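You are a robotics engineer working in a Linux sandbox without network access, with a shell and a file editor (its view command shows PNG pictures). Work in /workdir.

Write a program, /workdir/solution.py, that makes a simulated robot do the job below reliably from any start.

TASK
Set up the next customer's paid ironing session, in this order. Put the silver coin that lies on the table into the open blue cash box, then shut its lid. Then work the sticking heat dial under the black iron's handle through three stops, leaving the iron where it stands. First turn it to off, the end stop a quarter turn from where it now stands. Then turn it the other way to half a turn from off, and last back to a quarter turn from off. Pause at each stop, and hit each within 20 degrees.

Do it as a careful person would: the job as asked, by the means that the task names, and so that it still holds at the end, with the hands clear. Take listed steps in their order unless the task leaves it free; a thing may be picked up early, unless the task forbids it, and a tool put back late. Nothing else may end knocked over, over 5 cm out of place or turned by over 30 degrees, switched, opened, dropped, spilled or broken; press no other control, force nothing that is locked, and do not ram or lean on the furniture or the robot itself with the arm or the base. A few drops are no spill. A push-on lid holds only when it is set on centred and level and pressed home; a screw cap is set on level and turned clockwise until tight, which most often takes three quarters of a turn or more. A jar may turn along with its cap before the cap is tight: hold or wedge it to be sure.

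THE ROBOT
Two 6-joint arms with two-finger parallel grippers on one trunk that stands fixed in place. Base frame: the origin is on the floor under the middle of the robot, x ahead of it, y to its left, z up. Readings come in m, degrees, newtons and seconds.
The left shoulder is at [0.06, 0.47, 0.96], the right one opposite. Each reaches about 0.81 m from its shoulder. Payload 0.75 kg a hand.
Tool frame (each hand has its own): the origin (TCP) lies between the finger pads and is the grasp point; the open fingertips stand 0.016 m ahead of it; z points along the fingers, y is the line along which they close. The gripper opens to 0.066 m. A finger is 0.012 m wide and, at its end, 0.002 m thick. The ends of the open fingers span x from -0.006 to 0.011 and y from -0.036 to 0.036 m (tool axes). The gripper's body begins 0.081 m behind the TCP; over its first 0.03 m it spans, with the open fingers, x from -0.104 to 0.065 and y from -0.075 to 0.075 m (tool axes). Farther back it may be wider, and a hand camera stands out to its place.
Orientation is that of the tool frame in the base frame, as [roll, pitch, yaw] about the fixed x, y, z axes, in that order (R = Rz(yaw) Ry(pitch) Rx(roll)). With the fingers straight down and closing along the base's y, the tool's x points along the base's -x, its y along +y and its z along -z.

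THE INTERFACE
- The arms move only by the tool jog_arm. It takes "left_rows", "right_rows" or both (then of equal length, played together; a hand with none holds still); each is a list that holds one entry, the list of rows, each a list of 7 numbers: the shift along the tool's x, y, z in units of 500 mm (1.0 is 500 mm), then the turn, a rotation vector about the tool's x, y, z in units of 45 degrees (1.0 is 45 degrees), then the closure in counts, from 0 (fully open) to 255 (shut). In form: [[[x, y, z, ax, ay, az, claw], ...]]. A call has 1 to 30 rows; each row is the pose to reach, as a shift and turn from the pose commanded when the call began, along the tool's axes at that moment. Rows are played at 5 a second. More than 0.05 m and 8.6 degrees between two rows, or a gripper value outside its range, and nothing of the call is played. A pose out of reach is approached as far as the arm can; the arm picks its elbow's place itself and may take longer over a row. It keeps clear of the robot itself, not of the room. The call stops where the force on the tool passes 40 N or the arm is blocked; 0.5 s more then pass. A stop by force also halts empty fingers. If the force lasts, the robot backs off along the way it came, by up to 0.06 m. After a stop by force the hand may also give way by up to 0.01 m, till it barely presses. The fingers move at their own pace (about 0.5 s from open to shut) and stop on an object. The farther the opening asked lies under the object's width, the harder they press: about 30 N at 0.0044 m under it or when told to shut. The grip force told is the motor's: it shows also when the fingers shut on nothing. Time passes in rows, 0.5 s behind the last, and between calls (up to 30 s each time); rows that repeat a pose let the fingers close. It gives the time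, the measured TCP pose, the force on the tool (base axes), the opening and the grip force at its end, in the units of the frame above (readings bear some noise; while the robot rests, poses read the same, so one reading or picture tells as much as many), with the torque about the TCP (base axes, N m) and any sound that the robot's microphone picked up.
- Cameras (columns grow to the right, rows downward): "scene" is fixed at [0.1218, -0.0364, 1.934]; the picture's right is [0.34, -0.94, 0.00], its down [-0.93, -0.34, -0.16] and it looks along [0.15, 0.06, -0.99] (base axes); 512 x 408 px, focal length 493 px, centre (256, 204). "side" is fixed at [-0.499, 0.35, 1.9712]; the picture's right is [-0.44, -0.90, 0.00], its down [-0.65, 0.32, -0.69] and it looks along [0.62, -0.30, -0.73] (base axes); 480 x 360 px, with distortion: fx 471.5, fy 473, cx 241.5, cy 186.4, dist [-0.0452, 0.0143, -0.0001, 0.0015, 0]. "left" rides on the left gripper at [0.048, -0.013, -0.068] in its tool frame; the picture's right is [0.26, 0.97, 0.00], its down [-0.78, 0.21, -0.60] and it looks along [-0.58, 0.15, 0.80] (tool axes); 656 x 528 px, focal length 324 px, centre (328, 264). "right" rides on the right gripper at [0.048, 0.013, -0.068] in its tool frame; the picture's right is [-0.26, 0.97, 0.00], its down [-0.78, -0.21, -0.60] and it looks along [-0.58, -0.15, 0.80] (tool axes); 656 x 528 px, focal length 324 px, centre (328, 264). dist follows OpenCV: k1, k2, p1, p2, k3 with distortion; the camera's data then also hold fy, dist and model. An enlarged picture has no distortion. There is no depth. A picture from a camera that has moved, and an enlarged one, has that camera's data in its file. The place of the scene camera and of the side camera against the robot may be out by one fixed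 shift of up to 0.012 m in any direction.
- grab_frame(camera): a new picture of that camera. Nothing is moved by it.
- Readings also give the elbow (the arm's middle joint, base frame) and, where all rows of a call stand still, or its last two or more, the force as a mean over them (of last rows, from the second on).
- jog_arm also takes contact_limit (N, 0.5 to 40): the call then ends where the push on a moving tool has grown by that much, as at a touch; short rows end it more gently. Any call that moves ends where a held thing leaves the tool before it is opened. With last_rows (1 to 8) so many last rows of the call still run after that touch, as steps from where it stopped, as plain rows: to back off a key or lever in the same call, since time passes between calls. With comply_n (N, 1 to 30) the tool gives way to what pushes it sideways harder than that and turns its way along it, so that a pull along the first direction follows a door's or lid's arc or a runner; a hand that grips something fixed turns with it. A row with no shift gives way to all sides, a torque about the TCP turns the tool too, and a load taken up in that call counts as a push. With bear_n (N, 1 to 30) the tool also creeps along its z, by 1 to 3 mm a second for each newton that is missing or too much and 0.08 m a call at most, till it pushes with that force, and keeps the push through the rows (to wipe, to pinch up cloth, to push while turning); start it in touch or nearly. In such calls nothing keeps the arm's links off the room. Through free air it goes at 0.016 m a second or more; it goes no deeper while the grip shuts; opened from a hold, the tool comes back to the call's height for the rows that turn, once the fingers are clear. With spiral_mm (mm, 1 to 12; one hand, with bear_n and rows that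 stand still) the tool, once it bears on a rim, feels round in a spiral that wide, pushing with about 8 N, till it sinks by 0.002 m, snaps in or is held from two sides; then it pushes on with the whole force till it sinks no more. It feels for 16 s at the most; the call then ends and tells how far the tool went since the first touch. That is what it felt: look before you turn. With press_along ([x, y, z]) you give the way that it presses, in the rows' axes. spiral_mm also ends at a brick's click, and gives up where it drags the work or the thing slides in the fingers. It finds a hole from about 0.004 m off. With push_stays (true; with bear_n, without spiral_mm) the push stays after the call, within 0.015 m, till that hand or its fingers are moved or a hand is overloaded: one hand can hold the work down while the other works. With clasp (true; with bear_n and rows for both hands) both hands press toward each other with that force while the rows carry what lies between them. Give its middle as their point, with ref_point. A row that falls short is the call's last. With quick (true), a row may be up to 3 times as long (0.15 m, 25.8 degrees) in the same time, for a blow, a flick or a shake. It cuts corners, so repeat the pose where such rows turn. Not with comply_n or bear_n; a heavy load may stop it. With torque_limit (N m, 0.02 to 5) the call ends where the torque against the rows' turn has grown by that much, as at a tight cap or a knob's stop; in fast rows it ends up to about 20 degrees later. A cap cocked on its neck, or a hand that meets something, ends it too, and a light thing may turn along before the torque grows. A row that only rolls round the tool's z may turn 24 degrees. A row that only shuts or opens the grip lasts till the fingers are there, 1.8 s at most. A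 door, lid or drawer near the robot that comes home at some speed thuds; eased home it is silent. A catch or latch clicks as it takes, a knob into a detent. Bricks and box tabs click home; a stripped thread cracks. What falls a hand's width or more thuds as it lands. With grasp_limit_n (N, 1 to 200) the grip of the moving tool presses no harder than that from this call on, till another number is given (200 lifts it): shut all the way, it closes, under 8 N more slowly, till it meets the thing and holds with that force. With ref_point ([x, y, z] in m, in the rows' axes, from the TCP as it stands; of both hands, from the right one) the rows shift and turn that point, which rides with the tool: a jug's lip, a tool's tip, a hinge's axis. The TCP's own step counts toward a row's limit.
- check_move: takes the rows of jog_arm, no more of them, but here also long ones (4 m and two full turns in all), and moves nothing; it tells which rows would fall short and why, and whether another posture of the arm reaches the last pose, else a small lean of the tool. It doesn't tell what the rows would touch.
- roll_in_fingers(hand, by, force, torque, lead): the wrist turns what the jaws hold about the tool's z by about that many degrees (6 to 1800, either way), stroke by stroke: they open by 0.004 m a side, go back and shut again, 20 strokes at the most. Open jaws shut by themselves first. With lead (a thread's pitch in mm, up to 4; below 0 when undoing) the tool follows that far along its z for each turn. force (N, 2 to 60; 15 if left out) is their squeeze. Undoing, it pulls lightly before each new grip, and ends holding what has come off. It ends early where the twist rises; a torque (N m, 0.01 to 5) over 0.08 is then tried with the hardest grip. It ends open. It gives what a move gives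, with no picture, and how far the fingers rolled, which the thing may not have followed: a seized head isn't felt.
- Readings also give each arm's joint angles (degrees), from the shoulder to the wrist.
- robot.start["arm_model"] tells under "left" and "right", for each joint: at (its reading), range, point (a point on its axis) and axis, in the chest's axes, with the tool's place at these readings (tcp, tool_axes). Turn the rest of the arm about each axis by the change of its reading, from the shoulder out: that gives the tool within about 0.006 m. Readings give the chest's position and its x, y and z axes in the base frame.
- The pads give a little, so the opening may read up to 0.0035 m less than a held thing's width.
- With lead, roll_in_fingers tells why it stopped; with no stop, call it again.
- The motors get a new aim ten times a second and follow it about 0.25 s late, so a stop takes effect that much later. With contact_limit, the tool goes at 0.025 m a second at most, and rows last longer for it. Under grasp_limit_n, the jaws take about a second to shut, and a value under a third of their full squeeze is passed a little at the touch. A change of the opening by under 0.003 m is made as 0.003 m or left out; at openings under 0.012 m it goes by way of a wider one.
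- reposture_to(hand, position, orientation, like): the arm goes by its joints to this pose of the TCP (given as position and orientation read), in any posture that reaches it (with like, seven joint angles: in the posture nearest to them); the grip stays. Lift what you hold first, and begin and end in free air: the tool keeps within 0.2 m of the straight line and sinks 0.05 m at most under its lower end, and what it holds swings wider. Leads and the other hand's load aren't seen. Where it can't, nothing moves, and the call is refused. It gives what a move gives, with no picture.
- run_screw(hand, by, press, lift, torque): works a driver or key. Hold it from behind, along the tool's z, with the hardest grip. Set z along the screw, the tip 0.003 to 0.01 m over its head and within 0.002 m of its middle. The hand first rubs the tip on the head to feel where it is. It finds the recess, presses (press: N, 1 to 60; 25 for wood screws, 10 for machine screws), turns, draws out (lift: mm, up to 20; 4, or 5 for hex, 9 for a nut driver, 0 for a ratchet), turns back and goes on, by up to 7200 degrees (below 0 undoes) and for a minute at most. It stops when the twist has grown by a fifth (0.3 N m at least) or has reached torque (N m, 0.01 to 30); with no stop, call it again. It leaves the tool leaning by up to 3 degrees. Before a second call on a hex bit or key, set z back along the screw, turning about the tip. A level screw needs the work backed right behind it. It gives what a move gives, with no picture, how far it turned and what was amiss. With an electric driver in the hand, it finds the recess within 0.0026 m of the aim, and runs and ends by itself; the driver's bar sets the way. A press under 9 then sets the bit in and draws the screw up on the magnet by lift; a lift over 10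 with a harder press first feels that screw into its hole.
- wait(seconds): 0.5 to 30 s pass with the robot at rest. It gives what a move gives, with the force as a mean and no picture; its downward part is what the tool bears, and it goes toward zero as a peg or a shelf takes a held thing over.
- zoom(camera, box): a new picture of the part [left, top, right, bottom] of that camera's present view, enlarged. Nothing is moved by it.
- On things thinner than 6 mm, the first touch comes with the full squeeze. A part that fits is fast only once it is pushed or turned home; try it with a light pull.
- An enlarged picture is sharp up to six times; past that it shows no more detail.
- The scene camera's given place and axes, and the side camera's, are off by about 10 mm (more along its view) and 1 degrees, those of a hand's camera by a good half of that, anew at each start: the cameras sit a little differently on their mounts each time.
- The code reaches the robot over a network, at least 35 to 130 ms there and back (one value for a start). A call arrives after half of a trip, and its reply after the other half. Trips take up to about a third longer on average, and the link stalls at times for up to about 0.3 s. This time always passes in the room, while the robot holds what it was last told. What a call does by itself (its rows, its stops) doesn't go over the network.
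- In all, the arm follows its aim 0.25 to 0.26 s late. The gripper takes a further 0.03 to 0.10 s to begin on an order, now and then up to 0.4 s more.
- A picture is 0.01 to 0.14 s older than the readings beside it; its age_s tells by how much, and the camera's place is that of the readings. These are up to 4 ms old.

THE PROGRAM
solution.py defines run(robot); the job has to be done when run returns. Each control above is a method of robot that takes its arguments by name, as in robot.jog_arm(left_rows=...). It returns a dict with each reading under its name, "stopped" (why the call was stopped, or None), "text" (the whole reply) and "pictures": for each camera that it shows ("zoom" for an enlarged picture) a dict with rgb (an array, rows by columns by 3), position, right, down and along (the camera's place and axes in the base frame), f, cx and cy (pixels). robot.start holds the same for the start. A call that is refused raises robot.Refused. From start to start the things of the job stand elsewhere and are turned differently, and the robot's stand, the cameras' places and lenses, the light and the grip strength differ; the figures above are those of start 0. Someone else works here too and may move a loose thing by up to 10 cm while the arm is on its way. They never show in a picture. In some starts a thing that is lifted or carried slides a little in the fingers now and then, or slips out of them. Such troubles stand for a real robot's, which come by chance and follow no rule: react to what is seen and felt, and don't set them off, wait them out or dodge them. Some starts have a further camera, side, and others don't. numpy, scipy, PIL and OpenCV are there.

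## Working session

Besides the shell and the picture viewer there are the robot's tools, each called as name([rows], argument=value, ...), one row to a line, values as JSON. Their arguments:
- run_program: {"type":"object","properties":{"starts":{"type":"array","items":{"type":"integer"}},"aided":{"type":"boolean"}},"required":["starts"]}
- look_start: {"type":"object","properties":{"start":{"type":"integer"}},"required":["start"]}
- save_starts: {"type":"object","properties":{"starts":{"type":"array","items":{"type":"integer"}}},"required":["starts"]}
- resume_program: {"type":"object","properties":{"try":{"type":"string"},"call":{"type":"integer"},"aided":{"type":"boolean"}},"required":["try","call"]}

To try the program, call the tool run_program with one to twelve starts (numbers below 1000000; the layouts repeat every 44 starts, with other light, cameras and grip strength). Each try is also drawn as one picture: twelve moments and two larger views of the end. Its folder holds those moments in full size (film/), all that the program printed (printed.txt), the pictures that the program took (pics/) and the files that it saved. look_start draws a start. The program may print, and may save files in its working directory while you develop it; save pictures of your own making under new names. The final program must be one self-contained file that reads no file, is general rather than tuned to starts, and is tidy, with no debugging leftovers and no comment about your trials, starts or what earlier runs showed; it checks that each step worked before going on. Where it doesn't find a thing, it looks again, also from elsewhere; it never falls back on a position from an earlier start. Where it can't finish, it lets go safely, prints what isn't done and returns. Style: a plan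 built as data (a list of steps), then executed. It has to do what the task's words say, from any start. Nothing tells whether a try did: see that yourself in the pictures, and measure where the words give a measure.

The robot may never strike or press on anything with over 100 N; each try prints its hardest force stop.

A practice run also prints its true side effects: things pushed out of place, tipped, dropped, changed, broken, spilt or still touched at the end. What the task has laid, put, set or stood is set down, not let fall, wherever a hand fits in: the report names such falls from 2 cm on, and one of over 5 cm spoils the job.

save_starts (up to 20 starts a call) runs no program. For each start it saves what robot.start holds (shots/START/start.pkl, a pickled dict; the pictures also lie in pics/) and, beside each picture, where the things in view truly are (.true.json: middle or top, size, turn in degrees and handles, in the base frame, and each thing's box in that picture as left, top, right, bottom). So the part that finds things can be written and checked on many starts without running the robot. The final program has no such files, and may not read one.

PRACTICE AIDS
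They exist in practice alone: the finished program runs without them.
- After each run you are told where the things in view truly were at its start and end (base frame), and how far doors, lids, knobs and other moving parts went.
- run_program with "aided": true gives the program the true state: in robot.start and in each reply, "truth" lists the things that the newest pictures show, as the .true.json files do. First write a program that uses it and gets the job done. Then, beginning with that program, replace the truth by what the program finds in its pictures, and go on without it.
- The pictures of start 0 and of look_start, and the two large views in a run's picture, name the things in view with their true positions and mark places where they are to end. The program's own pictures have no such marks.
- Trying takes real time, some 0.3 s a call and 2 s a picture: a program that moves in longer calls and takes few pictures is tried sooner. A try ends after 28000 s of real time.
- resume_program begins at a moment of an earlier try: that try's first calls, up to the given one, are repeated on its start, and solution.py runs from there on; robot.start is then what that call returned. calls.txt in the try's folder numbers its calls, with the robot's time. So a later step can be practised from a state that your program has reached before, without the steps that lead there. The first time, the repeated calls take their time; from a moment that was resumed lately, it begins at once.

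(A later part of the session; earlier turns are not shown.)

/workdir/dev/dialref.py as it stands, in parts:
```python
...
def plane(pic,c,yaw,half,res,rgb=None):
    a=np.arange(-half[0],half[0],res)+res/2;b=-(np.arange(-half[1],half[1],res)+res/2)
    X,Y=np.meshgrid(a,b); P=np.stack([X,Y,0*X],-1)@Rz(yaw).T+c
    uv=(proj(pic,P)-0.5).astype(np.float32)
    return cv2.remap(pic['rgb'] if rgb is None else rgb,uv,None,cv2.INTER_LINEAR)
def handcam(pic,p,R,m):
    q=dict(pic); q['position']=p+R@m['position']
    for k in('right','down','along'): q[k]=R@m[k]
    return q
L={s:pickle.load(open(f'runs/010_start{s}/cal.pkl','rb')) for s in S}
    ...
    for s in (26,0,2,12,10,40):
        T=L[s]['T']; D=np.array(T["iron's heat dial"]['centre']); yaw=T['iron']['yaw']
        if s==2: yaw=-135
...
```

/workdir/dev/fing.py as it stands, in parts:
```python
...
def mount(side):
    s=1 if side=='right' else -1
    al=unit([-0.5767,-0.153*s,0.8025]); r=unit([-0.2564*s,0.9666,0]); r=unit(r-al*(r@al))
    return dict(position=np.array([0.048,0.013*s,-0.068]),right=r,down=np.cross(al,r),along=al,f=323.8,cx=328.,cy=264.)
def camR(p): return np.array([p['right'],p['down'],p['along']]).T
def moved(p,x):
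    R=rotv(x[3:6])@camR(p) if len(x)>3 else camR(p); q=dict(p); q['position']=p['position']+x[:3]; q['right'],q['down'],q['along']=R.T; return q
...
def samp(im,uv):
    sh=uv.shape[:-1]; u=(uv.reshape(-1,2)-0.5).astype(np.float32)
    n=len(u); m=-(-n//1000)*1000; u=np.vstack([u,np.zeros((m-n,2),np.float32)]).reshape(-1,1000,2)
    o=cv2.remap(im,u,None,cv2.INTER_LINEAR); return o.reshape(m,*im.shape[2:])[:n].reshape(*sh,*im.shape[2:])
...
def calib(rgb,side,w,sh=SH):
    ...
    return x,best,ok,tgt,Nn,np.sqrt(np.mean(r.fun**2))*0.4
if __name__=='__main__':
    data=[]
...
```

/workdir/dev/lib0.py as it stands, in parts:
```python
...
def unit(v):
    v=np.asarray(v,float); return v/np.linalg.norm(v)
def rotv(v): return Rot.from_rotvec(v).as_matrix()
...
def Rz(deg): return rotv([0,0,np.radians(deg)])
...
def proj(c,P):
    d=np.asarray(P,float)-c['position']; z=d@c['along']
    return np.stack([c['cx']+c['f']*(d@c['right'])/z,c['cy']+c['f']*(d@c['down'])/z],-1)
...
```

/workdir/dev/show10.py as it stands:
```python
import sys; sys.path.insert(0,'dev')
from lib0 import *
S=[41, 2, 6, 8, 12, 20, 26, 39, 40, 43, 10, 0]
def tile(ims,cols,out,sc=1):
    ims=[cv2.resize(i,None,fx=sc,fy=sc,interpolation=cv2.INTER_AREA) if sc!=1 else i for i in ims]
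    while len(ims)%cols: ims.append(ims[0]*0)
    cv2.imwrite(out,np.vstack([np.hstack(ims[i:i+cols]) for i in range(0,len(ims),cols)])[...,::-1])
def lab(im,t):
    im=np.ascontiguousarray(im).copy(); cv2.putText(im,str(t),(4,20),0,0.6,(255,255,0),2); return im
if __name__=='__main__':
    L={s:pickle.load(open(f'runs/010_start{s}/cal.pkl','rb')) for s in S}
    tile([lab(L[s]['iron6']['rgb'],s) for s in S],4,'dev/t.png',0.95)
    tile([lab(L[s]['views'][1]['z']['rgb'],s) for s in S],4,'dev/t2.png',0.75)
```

View /workdir/dev/t.png

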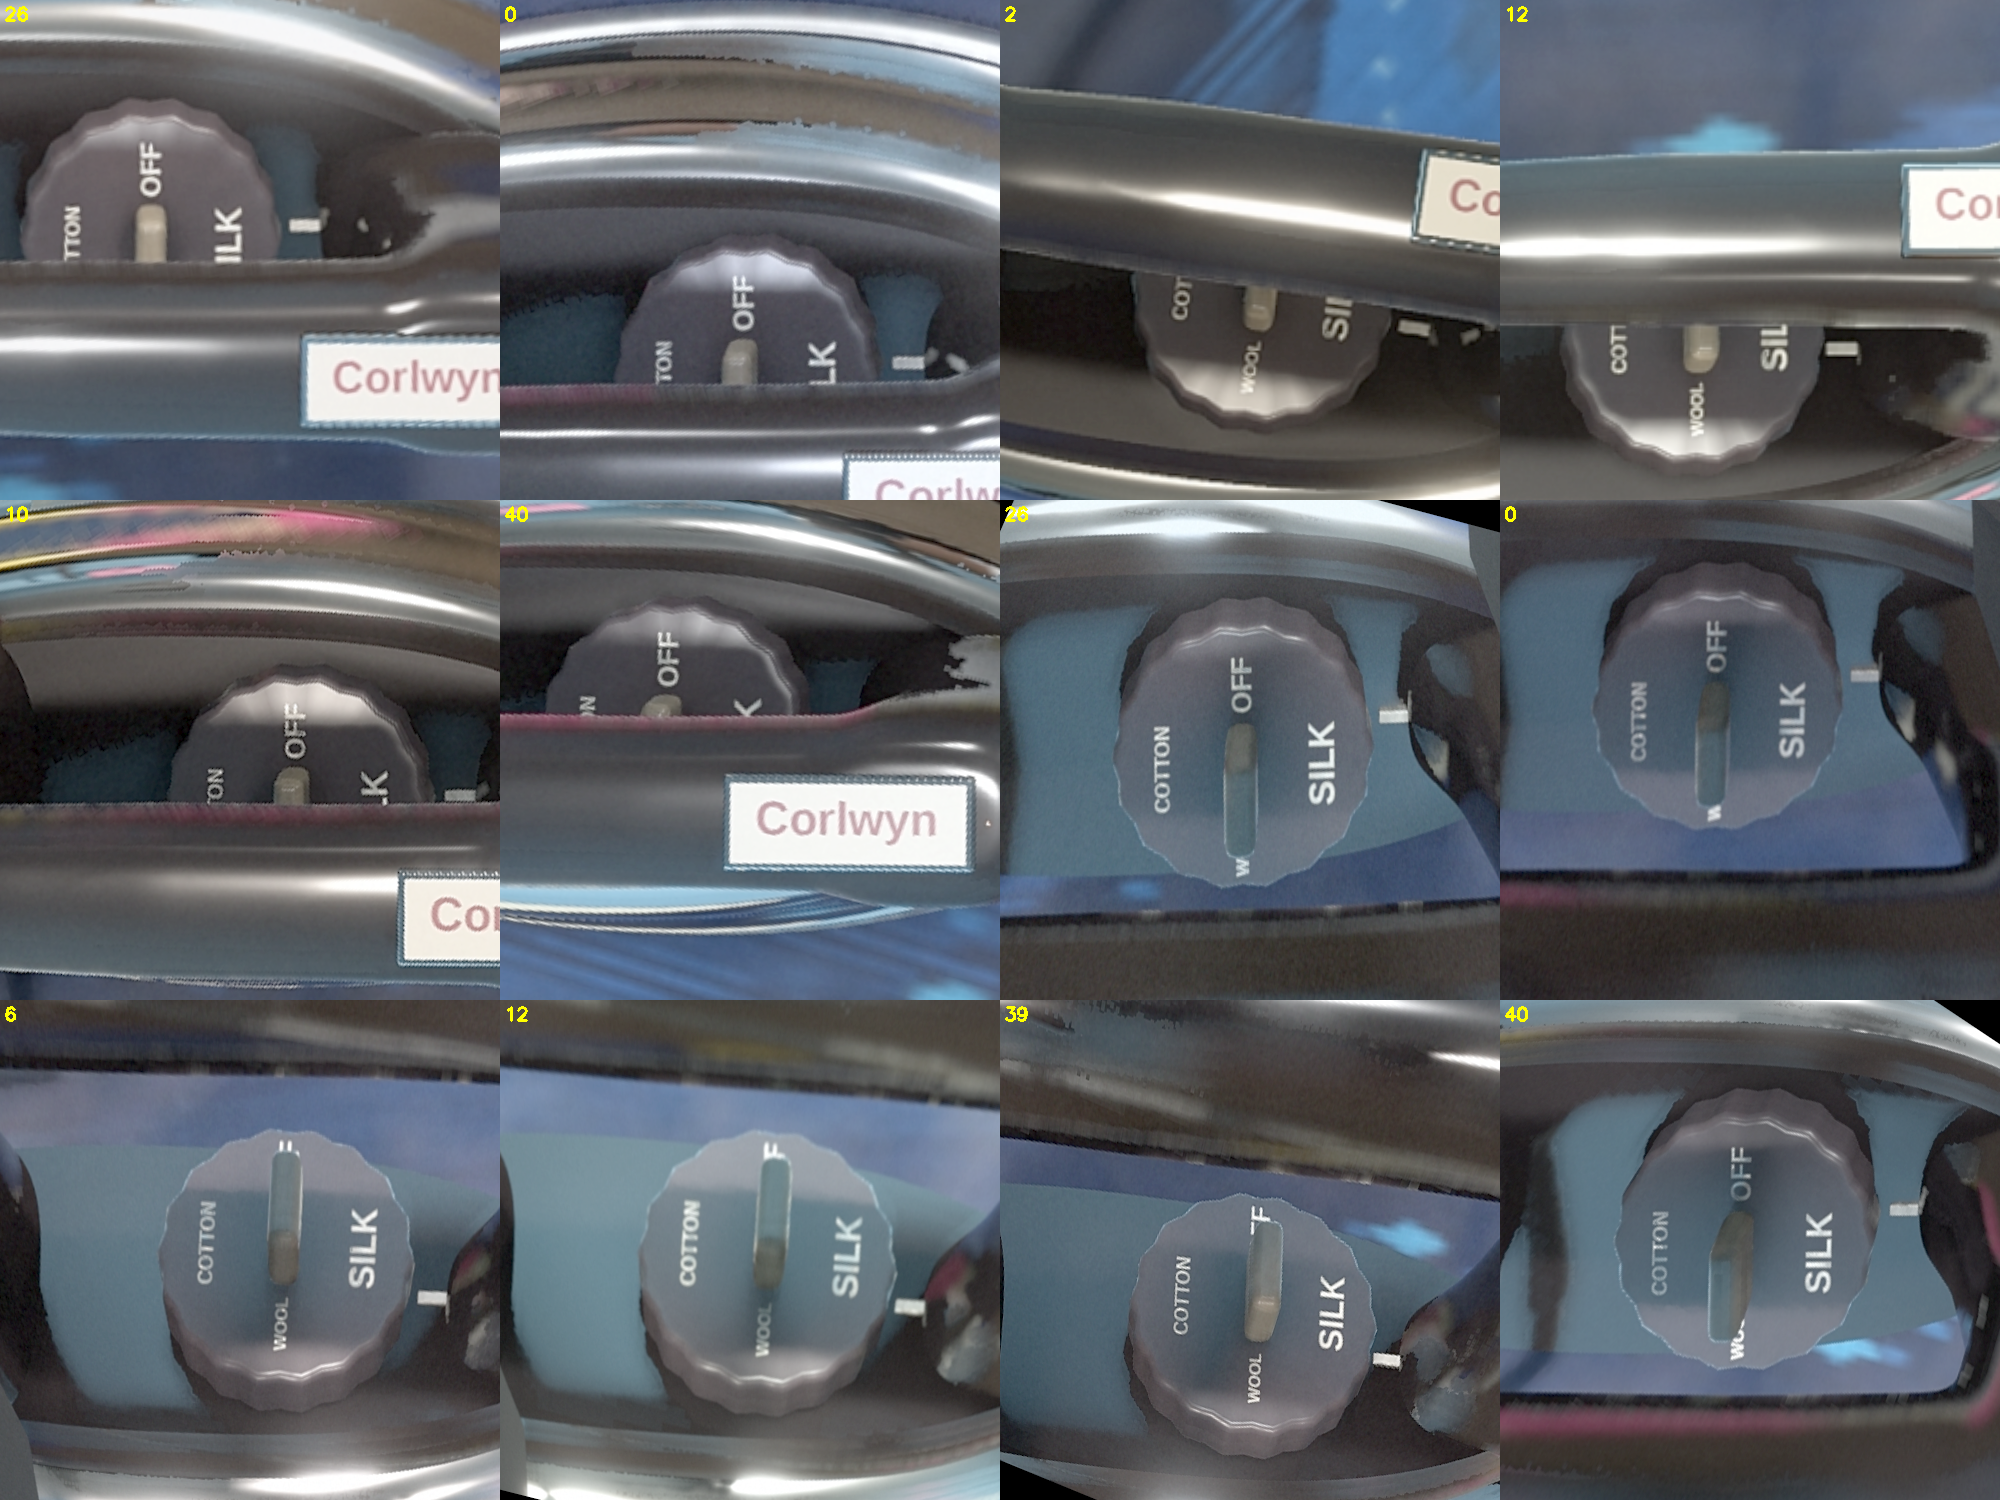

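```bash
cd /workdir; cat > dev/dialfit.py <<'E'
import sys; sys.path.insert(0,'dev')
from lib0 import *
from fing import *
from show10 import tile,lab,S
from dialref import plane,handcam,L
# glyph: left bearing, ink width, advance (cap heights)
GL={'O':(.06,1.01,1.13),'F':(.1,.73,.89),'S':(.04,.87,.97),'I':(.1,.21,.40),'L':(.1,.75,.89),'K':(.1,.94,1.05),'W':(0,1.37,1.37),'C':(.06,.95,1.05),'T':(.02,.86,.89),'N':(.1,.85,1.05)}
def word_bitmap(text,h=40):
    W=int(sum(GL[c][2] for c in text)*h)+h; im=np.zeros((2*h,W),np.float32); x=0.5
    for c in text:
        b,w,adv=GL[c]; g=np.zeros((200,200),np.uint8); cv2.putText(g,c,(20,150),cv2.FONT_HERSHEY_SIMPLEX,4,255,17)
        u,v,a,d=cv2.boundingRect(g); x0=round((x+b)*h); wi=round(w*h)
        im[h//2:h//2+h,x0:x0+wi]=cv2.resize(g[v:v+d,u:u+a],(wi,h),interpolation=cv2.INTER_AREA)/255; x+=adv
    return im
WORDS={'SILK':[15.9,-1.2,5.0],'COTTON':[-15.9,0,2.95],'OFF':[0,14.8,3.95],'WOOL':[0,-14.8,2.5]}
def word_points(text,par,blur,step):
    x,y,cap=par[:3]; h=40; im=word_bitmap(text,h); px=cap/h
    im=cv2.GaussianBlur(im,(0,0),blur/px); k=max(1,round(step/px))
    v,u=np.mgrid[0:im.shape[0]:k,0:im.shape[1]:k]
    t=im[v,u].ravel(); t=t-t.mean(); t/=np.linalg.norm(t)
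    P=np.stack([x+(v.ravel()+.5-im.shape[0]/2)*px,y+(u.ravel()+.5-im.shape[1]/2)*px,0*t],-1)/1000
    return P,t
def dial_template(res,blur):
    n=int(0.024/res); X,Y=np.meshgrid(np.arange(-n,n+1)*res*1000,-np.arange(-n,n+1)*res*1000); T=0
    for w,(x,y,cap) in WORDS.items():
        im=word_bitmap(w); px=cap/40; im=cv2.GaussianBlur(im,(0,0),blur/px)
        T=T+cv2.remap(im,((Y-y)/px+im.shape[1]/2-.5).astype(np.float32),((X-x)/px+im.shape[0]/2-.5).astype(np.float32),cv2.INTER_LINEAR)
    return T
def ink(rgb,k):
    g=cv2.GaussianBlur(rgb.astype(np.float32).min(2),(0,0),0.7)
    o=cv2.morphologyEx(g,cv2.MORPH_OPEN,cv2.getStructuringElement(cv2.MORPH_ELLIPSE,(k,k)))
    return np.tanh((g-o)/(0.6*o+15))
def score(cam,g,c,R,pts):
    out=[]
    for P,t in pts:
        s=samp(g,proj(cam,P@R.T+c)); s=s-s.mean(); out.append(float(s@t)/(np.linalg.norm(s)+0.01*np.sqrt(len(s))))
    return np.array(out)
def find_dial(cam,c0,yaws,half=0.05,free=True,words=None):
    rng=np.linalg.norm(c0-cam['position']); pxmm=cam['f']/rng/1000
    g=ink(cam['rgb'],int(1.0*pxmm)*2+1); res=0.0005
    T=dial_template(res,0.5); T=T-cv2.GaussianBlur(T,(0,0),5); n=T.shape[0]//2; gb=cv2.GaussianBlur(g,(0,0),0.4*pxmm); cands=[]
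    for sc in ((0.92,1,1.08) if free else (1,)):
        c=cam['position']+(c0-cam['position'])*sc
        o=plane(cam,c,0,(half,half),res,gb)
        for a in yaws:
            r=cv2.matchTemplate(o,cv2.warpAffine(T,cv2.getRotationMatrix2D((n,n),float(a),1),T.shape),cv2.TM_CCORR); _,m,_,(u,v)=cv2.minMaxLoc(r)
            cands.append((m,a,c+[(u+n+.5)*res-half,half-(v+n+.5)*res,0]))
    cands.sort(key=lambda x:-x[0]); best=None; tried=[]
    W=WORDS if words is None else words
    for m,a,c in cands:
        if any(abs((a-b+180)%360-180)<15 and np.linalg.norm(np.cross(unit(c-cam['position']),c-e))<0.004 for b,e in tried): continue
        tried.append((a,c)); 
        if len(tried)>3: break
        d=unit(c-cam['position']); e1=unit(np.cross(d,[0,0,1])); B=np.array([e1*0.0005,np.cross(d,e1)*0.0005,d*(0.004 if free else 0)])
        pose=lambda x:(c+x[:3]@B,rotv([x[4]*0.03*free,x[5]*0.03*free,0])@Rz(a+2*x[3]))
        x=np.zeros(6)
        for blur in (0.6,0.3,0.15):
            pts=[word_points(w,p,blur,max(blur,0.25)) for w,p in W.items()]; gb=cv2.GaussianBlur(g,(0,0),blur*pxmm*0.8)
            r=minimize(lambda x:-(np.maximum(score(cam,gb,*pose(x),pts),0)**2).sum()+0.002*(x[4]**2+x[5]**2),x,method='Nelder-Mead',options=dict(initial_simplex=x+np.vstack([np.zeros(6),np.eye(6)])*blur*2,xatol=0.02,fatol=1e-4,maxfev=500)); x=r.x
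        if best is None or r.fun<best[0]: best=(r.fun,*pose(x),score(cam,gb,*pose(x),pts),gb)
        if best[0]<-1.3: break
    return best
if __name__=='__main__':
    import time; ims=[]; fits=[]
    for s in S:
        T=L[s]['T']; D=np.array(T["iron's heat dial"]['centre'])+[0,0,.004]; yaw=T['iron']['yaw']; v=L[s]['views']
        x=calib(v[0]['pic']['rgb'],'right',v[0]['w'])[0]; m=moved(mount('right'),x)
        for k in (0,1,2):
            cam=handcam(v[k]['z'],v[k]['p'],v[k]['R'],m); t=time.time()
            f,c,R,sc,gb=find_dial(cam,D,np.arange(0,360,5))
            e=Rot.from_matrix(R).as_euler('ZYX',degrees=True)
            print(s,k,round(f,2),sc.round(2),((c-D)*1000).round(1),'yaw',round(e[0]-yaw,1),'n',np.degrees(R[:2,2]).round(1),round(time.time()-t,1))
            if f<-1: fits.append((s,k,cam,c,R,gb))
            if k==1:
                im=cam['rgb'].copy()
                for w,p in WORDS.items():
                    P,t=word_points(w,p,0.1,0.2)
                    for u,vv in proj(cam,P[t>t.max()*0.7]@R.T+c): im[int(np.clip(vv,0,527)),int(np.clip(u,0,655))]=(255,0,0)
                for a in range(0,360,4):
                    u,vv=proj(cam,c+R@Rz(a)@[0.026,0,0]); cv2.circle(im,(int(u),int(vv)),1,(0,255,0),-1)
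                ims.append(lab(im,s))
    tile(ims[:6],3,'dev/t.png'); pickle.dump(fits,open('dev/fits.pkl','wb'))
E
time python3 dev/dialfit.py
```

```text
41 0 -1.53 [0.81 0.72 0.3  0.52] [ 3.9  3.3 -3.5] yaw -0.4 n [2.1 2.4] 0.3
41 1 -1.64 [0.88 0.72 0.42 0.39] [ 3.2  1.5 -2.4] yaw 0.1 n [-1.1  0.8] 0.3
41 2 -1.53 [0.73 0.46 0.49 0.75] [ 3.1 -0.4 -2.6] yaw 2.1 n [-3.9  0.7] 0.3
2 0 -1.49 [ 0.79  0.56 -0.05  0.77] [-10.2   4.5  11.3] yaw -0.8 n [ 5.6 -3.3] 0.9
2 1 -1.43 [0.74 0.46 0.35 0.74] [-8.6  0.2  8.4] yaw -4.5 n [ 3.4 -0.6] 0.4
2 2 -1.66 [0.74 0.45 0.66 0.69] [17.  -3.7  4.3] yaw -3.2 n [ 1.9 -1.9] 0.3
6 0 -1.57 [0.83 0.76 0.02 0.56] [  2.  -11.2  -1.9] yaw -2.2 n [4.4 1.7] 0.4
6 1 -1.72 [ 0.86  0.83 -0.19  0.54] [ 2.3 -7.3 -1.6] yaw -2.1 n [3.7 1. ] 0.3
6 2 -1.49 [ 0.82  0.48 -0.19  0.77] [ 0.6 -3.9 -1. ] yaw -1.6 n [0.3 2.5] 0.3
8 0 -0.26 [ 0.32  0.28 -0.05  0.32] [-14.7 -22.6 -15.4] yaw 261.3 n [-2.7 -5.8] 0.6
8 1 -0.4 [0.25 0.34 0.26 0.42] [-12.4   1.2  10.6] yaw 262.1 n [-5.3  2. ] 0.6
8 2 -0.44 [0.08 0.32 0.05 0.58] [-2.1 23.5 -7.5] yaw 268.2 n [-0.1 -2.2] 0.5
12 0 -1.44 [0.82 0.69 0.05 0.54] [ 1.  -6.3 -1.4] yaw -3.0 n [3.6 0.8] 0.3
12 1 -1.6 [ 0.86  0.76 -0.14  0.54] [ 1.4 -3.8 -0.9] yaw -3.2 n [ 3.3 -0.1] 0.3
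12 2 -1.25 [ 0.79  0.47 -0.01  0.64] [ 1.1 -2.9 -0.9] yaw -2.6 n [-1.   0.8] 0.7
20 0 -1.75 [0.83 0.57 0.84 0.22] [ 1.8 10.3 -1.9] yaw 4.0 n [-2.6 -2.6] 0.2
20 1 -1.98 [0.78 0.54 0.83 0.65] [ 1.5  4.8 -0.9] yaw 5.3 n [-4.1 -3.3] 0.3
20 2 -1.89 [0.79 0.53 0.78 0.63] [ 1.2 -0.3 -0.5] yaw 4.7 n [-2.1 -1.2] 0.3
26 0 -1.83 [0.84 0.59 0.8  0.39] [ 3.1 -3.4  0.2] yaw 0.4 n [-2.4  3.5] 0.3
26 1 -1.84 [0.85 0.61 0.85 0.21] [ 2.3 -1.6  0.1] yaw 0.6 n [-2.5  2.9] 0.3
26 2 -1.75 [ 0.86  0.59  0.81 -0.11] [2.4 0.5 1. ] yaw 0.7 n [-1.9  2.3] 0.3
39 0 -1.79 [0.87 0.84 0.23 0.56] [-6.3  3.2 -8.1] yaw -2.1 n [ 5.9 -1.2] 0.3
39 1 -1.71 [0.8  0.5  0.36 0.84] [-2.4 -3.3 -8.9] yaw -1.8 n [-1.5  0.9] 0.3
39 2 -1.73 [0.82 0.53 0.25 0.84] [  0.3 -13.   -9.6] yaw -2.4 n [ 0.2 -0.5] 0.3
40 0 -1.88 [0.85 0.59 0.83 0.36] [ 3.2 -6.2 -2.8] yaw -0.9 n [-2.4  2.2] 0.3
40 1 -1.87 [0.79 0.54 0.82 0.55] [ 3.6 -2.1 -2.4] yaw 0.4 n [-4.7  1.2] 0.3
40 2 -1.84 [0.86 0.58 0.8  0.35] [ 2.5  1.5 -0.9] yaw 0.2 n [-1.5  0.5] 0.3
43 0 -1.69 [0.86 0.81 0.15 0.53] [  1.4  -2.4 -20. ] yaw 0.8 n [3.3 1.2] 0.3
43 1 -1.82 [0.77 0.47 0.64 0.78] [  1.7  -8.4 -14.1] yaw 4.0 n [-2.5 -4. ] 0.3
43 2 -1.72 [0.76 0.49 0.52 0.79] [ 22.7 -14.6 -15.3] yaw -0.1 n [-1.6 -1.3] 0.3
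10 0 -1.77 [0.82 0.56 0.86 0.21] [ 3.7  2.7 -1.3] yaw 3.4 n [-3.4  0.5] 0.3
10 1 -1.92 [0.79 0.51 0.81 0.63] [ 2.8  2.3 -0.7] yaw 4.8 n [-5.  -0.2] 0.3
10 2 -1.87 [0.8  0.52 0.78 0.59] [1.3 4.1 0.5] yaw 4.6 n [-2.8  1. ] 0.3
0 0 -1.67 [0.78 0.51 0.78 0.45] [-2.5 -8.4 -7.1] yaw -0.5 n [-1.4  3.5] 0.3
0 1 -1.76 [0.84 0.58 0.84 0.14] [-0.8 -7.7 -5.4] yaw -0.6 n [0.2 2.5] 0.3
0 2 -1.52 [ 0.82  0.55  0.74 -0.15] [  3.5 -11.   -5.4] yaw -1.6 n [0.6 2.2] 0.3
real	0m16.959s
user	0m14.949s
sys	0m1.159s
```

View /workdir/dev/t.png

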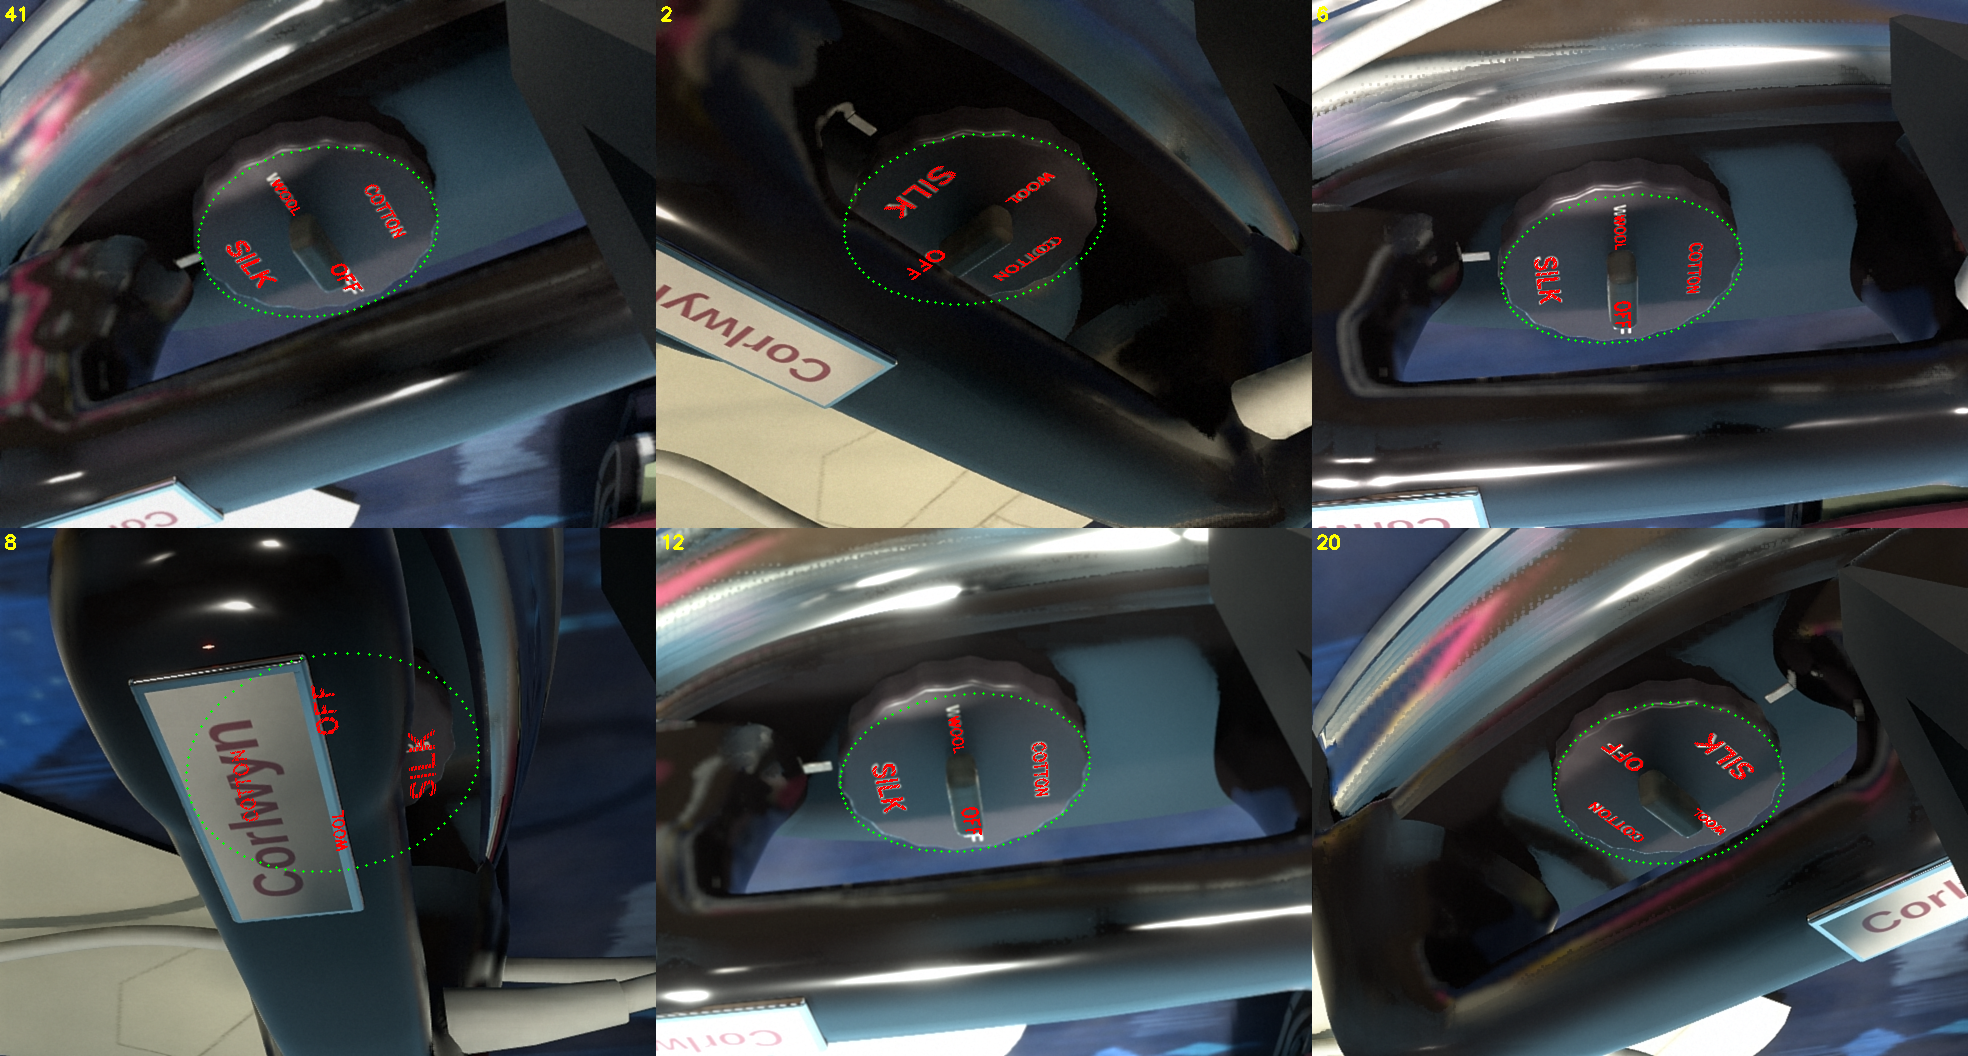

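```bash
cd /workdir; ls; ls dev runs; cat dev/lib0.py; cat dev/mk.sh
```

```text
dev
pics
runs
shots
solution.py
start0
dev:
dialfit.py
dialref.py
e1.py
e2.py
e3.py
e4.py
fing.py
fits.pkl
fm.png
lib0.py
m0.png
m1.png
m2.png
m3.png
mk.sh
mont.py
ortho.py
reg.py
show10.py
summ.py
t.png
t2.png
tile.py
tips.py
tips2.py

runs:
002_start1
006_start1
007_start17
008_start17
008_start3
009_start17
010_start0
010_start10
010_start12
010_start2
010_start20
010_start26
010_start39
010_start40
010_start41
010_start43
010_start6
010_start8
import numpy as np, cv2, pickle
from scipy.spatial.transform import Rotation as Rot
np.set_printoptions(precision=4,suppress=True,linewidth=160)
def unit(v):
    v=np.asarray(v,float); return v/np.linalg.norm(v)
def rotv(v): return Rot.from_rotvec(v).as_matrix()
def logr(R): return Rot.from_matrix(R).as_rotvec()
def Rz(deg): return rotv([0,0,np.radians(deg)])
DOWN=np.diag([-1.,1,-1])
def tool(heading,tilt=0,spin=0):
    "fingers lean by tilt from straight down toward heading; spin about own z"
    return Rz(heading)@rotv([0,-np.radians(tilt),0])@DOWN@Rz(spin)
class Kin:
    def __init__(s,m,chest):
        s.idx=[0,1,3,4,5,6]
        s.at=np.radians(np.array(m['at'])[s.idx]); s.rng=np.radians(np.array(m['range'])[s.idx])
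        s.pt=np.array(m['point'])[s.idx]+chest; s.ax=np.array([unit(m['axis'][i]) for i in s.idx])
        s.p0=np.array(m['tcp'])+chest; s.R0=Rot.from_matrix(np.array(m['tool_axes']).T).as_matrix()
    def fk(s,q,full=False):
        R=np.eye(3);t=np.zeros(3);P=[];A=[]
        for i in range(6):
            P.append(R@s.pt[i]+t);A.append(R@s.ax[i])
            Ri=rotv(s.ax[i]*(q[i]-s.at[i])); t=t+R@(s.pt[i]-Ri@s.pt[i]); R=R@Ri
        p=R@s.p0+t
        return (p,R@s.R0,np.array(P),np.array(A)) if full else (p,R@s.R0)
    def ik(s,p,R,q):
        q=np.array(q,float)
        for _ in range(60):
            pp,RR,P,A=s.fk(q,True)
            e=np.r_[p-pp,0.2*logr(R@RR.T)]
            if np.linalg.norm(e)<2e-4: break
            J=np.vstack([np.cross(A,pp-P).T,0.2*A.T])
            d=J.T@np.linalg.solve(J@J.T+1e-4*np.eye(6),e)
            q=np.clip(q+d*min(1,0.4/np.abs(d).max()),s.rng[:,0],s.rng[:,1])
        return q,np.linalg.norm(e)
class Arm:
    def __init__(s,robot,name):
        s.r=robot;s.n=name;s.o=robot.start;s.claw=0
        try: s.kin=Kin(robot.start['arm_model'][name],np.array(robot.start['chest position']))
        except Exception as e: print('nokin',e)
        s.cp,s.cR=s.p,s.R
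    @property
    def p(s): return np.array(s.o[s.n+'_position'])
    @property
    def R(s): return Rot.from_euler('xyz',s.o[s.n+'_orientation'],degrees=True).as_matrix()
    @property
    def F(s): return np.array(s.o[s.n+'_force'])
    @property
    def w(s): return s.o[s.n+'_grip_width']
    @property
    def q(s): return np.radians(np.array(s.o[s.n+'_joint angles'])[[0,1,3,4,5,6]])
    def show(s,tag=''):
        o=s.o;n=s.n
        print(f"{tag} t={o['t']} p={s.p} ori={o[n+'_orientation']} F={o[n+'_force']} T={o[n+'_wrist_torque']} w={s.w} g={o[n+'_gripper_force']} q={o[n+'_joint angles']} stop={o['stopped']}")
        ex=[l for l in o['text'].split('\n') if not l.startswith(('left_','right_','t:','chest','right joints','left joints'))]
        if ex: print('    ',ex)
    def play(s,poses,claws=None,**kw):
        rows=[]
        for i,(p,R) in enumerate(poses):
            c=s.claw if claws is None else claws[i]
            rows.append([*(s.cR.T@(p-s.cp)/0.5),*(np.degrees(logr(s.cR.T@R))/45),c])
        rows=[[float(x) for x in r] for r in rows]
        s.o=s.r.jog_arm(**{s.n+'_rows':[rows]},**kw)
        s.claw=rows[-1][6]
        if s.o['stopped'] or 'bear_n' in kw or 'comply_n' in kw: s.cp,s.cR=s.p,s.R
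        else: s.cp,s.cR=poses[-1]
        return s.o['stopped']
    def goto(s,p,R=None,step=0.035,astep=7,hold=1,**kw):
        p=np.array(p,float); R=s.cR if R is None else R
        p0,R0=s.cp,s.cR; w=logr(R0.T@R)
        n=int(max(1,np.ceil(np.linalg.norm(p-p0)/step),np.ceil(np.degrees(np.linalg.norm(w))/astep)))
        poses=[(p0+(p-p0)*k/n,R0@rotv(w*k/n)) for k in range(1,n+1)]+[(p,R)]*hold
        for i in range(0,len(poses),30):
            if s.play(poses[i:i+30],**kw): return s.o['stopped']
    def settle(s,p,R,n=2,tol=0.001):
        for _ in range(n):
            e=p-s.p; w=logr(R@s.R.T)
            if np.linalg.norm(e)<tol and np.linalg.norm(w)<0.01: break
            s.goto(s.cp+e,rotv(w)@s.cR)
    def grip(s,c,n=3,**kw):
        return s.play([(s.cp,s.cR)]*n,[c]*n,**kw)
def things(o):
    T={}
    for t in o['truth']: T.setdefault(t['name'],t)
    return T
def proj(c,P):
    d=np.asarray(P,float)-c['position']; z=d@c['along']
    return np.stack([c['cx']+c['f']*(d@c['right'])/z,c['cy']+c['f']*(d@c['down'])/z],-1)
def zoom_at(robot,cam,pic,P,r):
    u,v=proj(pic,P); z=(np.array(P)-pic['position'])@pic['along']; H,W=pic['rgb'].shape[:2]
    a=min(pic['f']*r/z,W/2-1); b=a*H/W
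    u=np.clip(u,a,W-a);v=np.clip(v,b,H-b)
    return robot.zoom(camera=cam,box=[int(u-a),int(v-b),int(u+a),int(v+b)])['pictures']['zoom']
#!/bin/bash
cd /workdir; cat "$@" > solution.py
```

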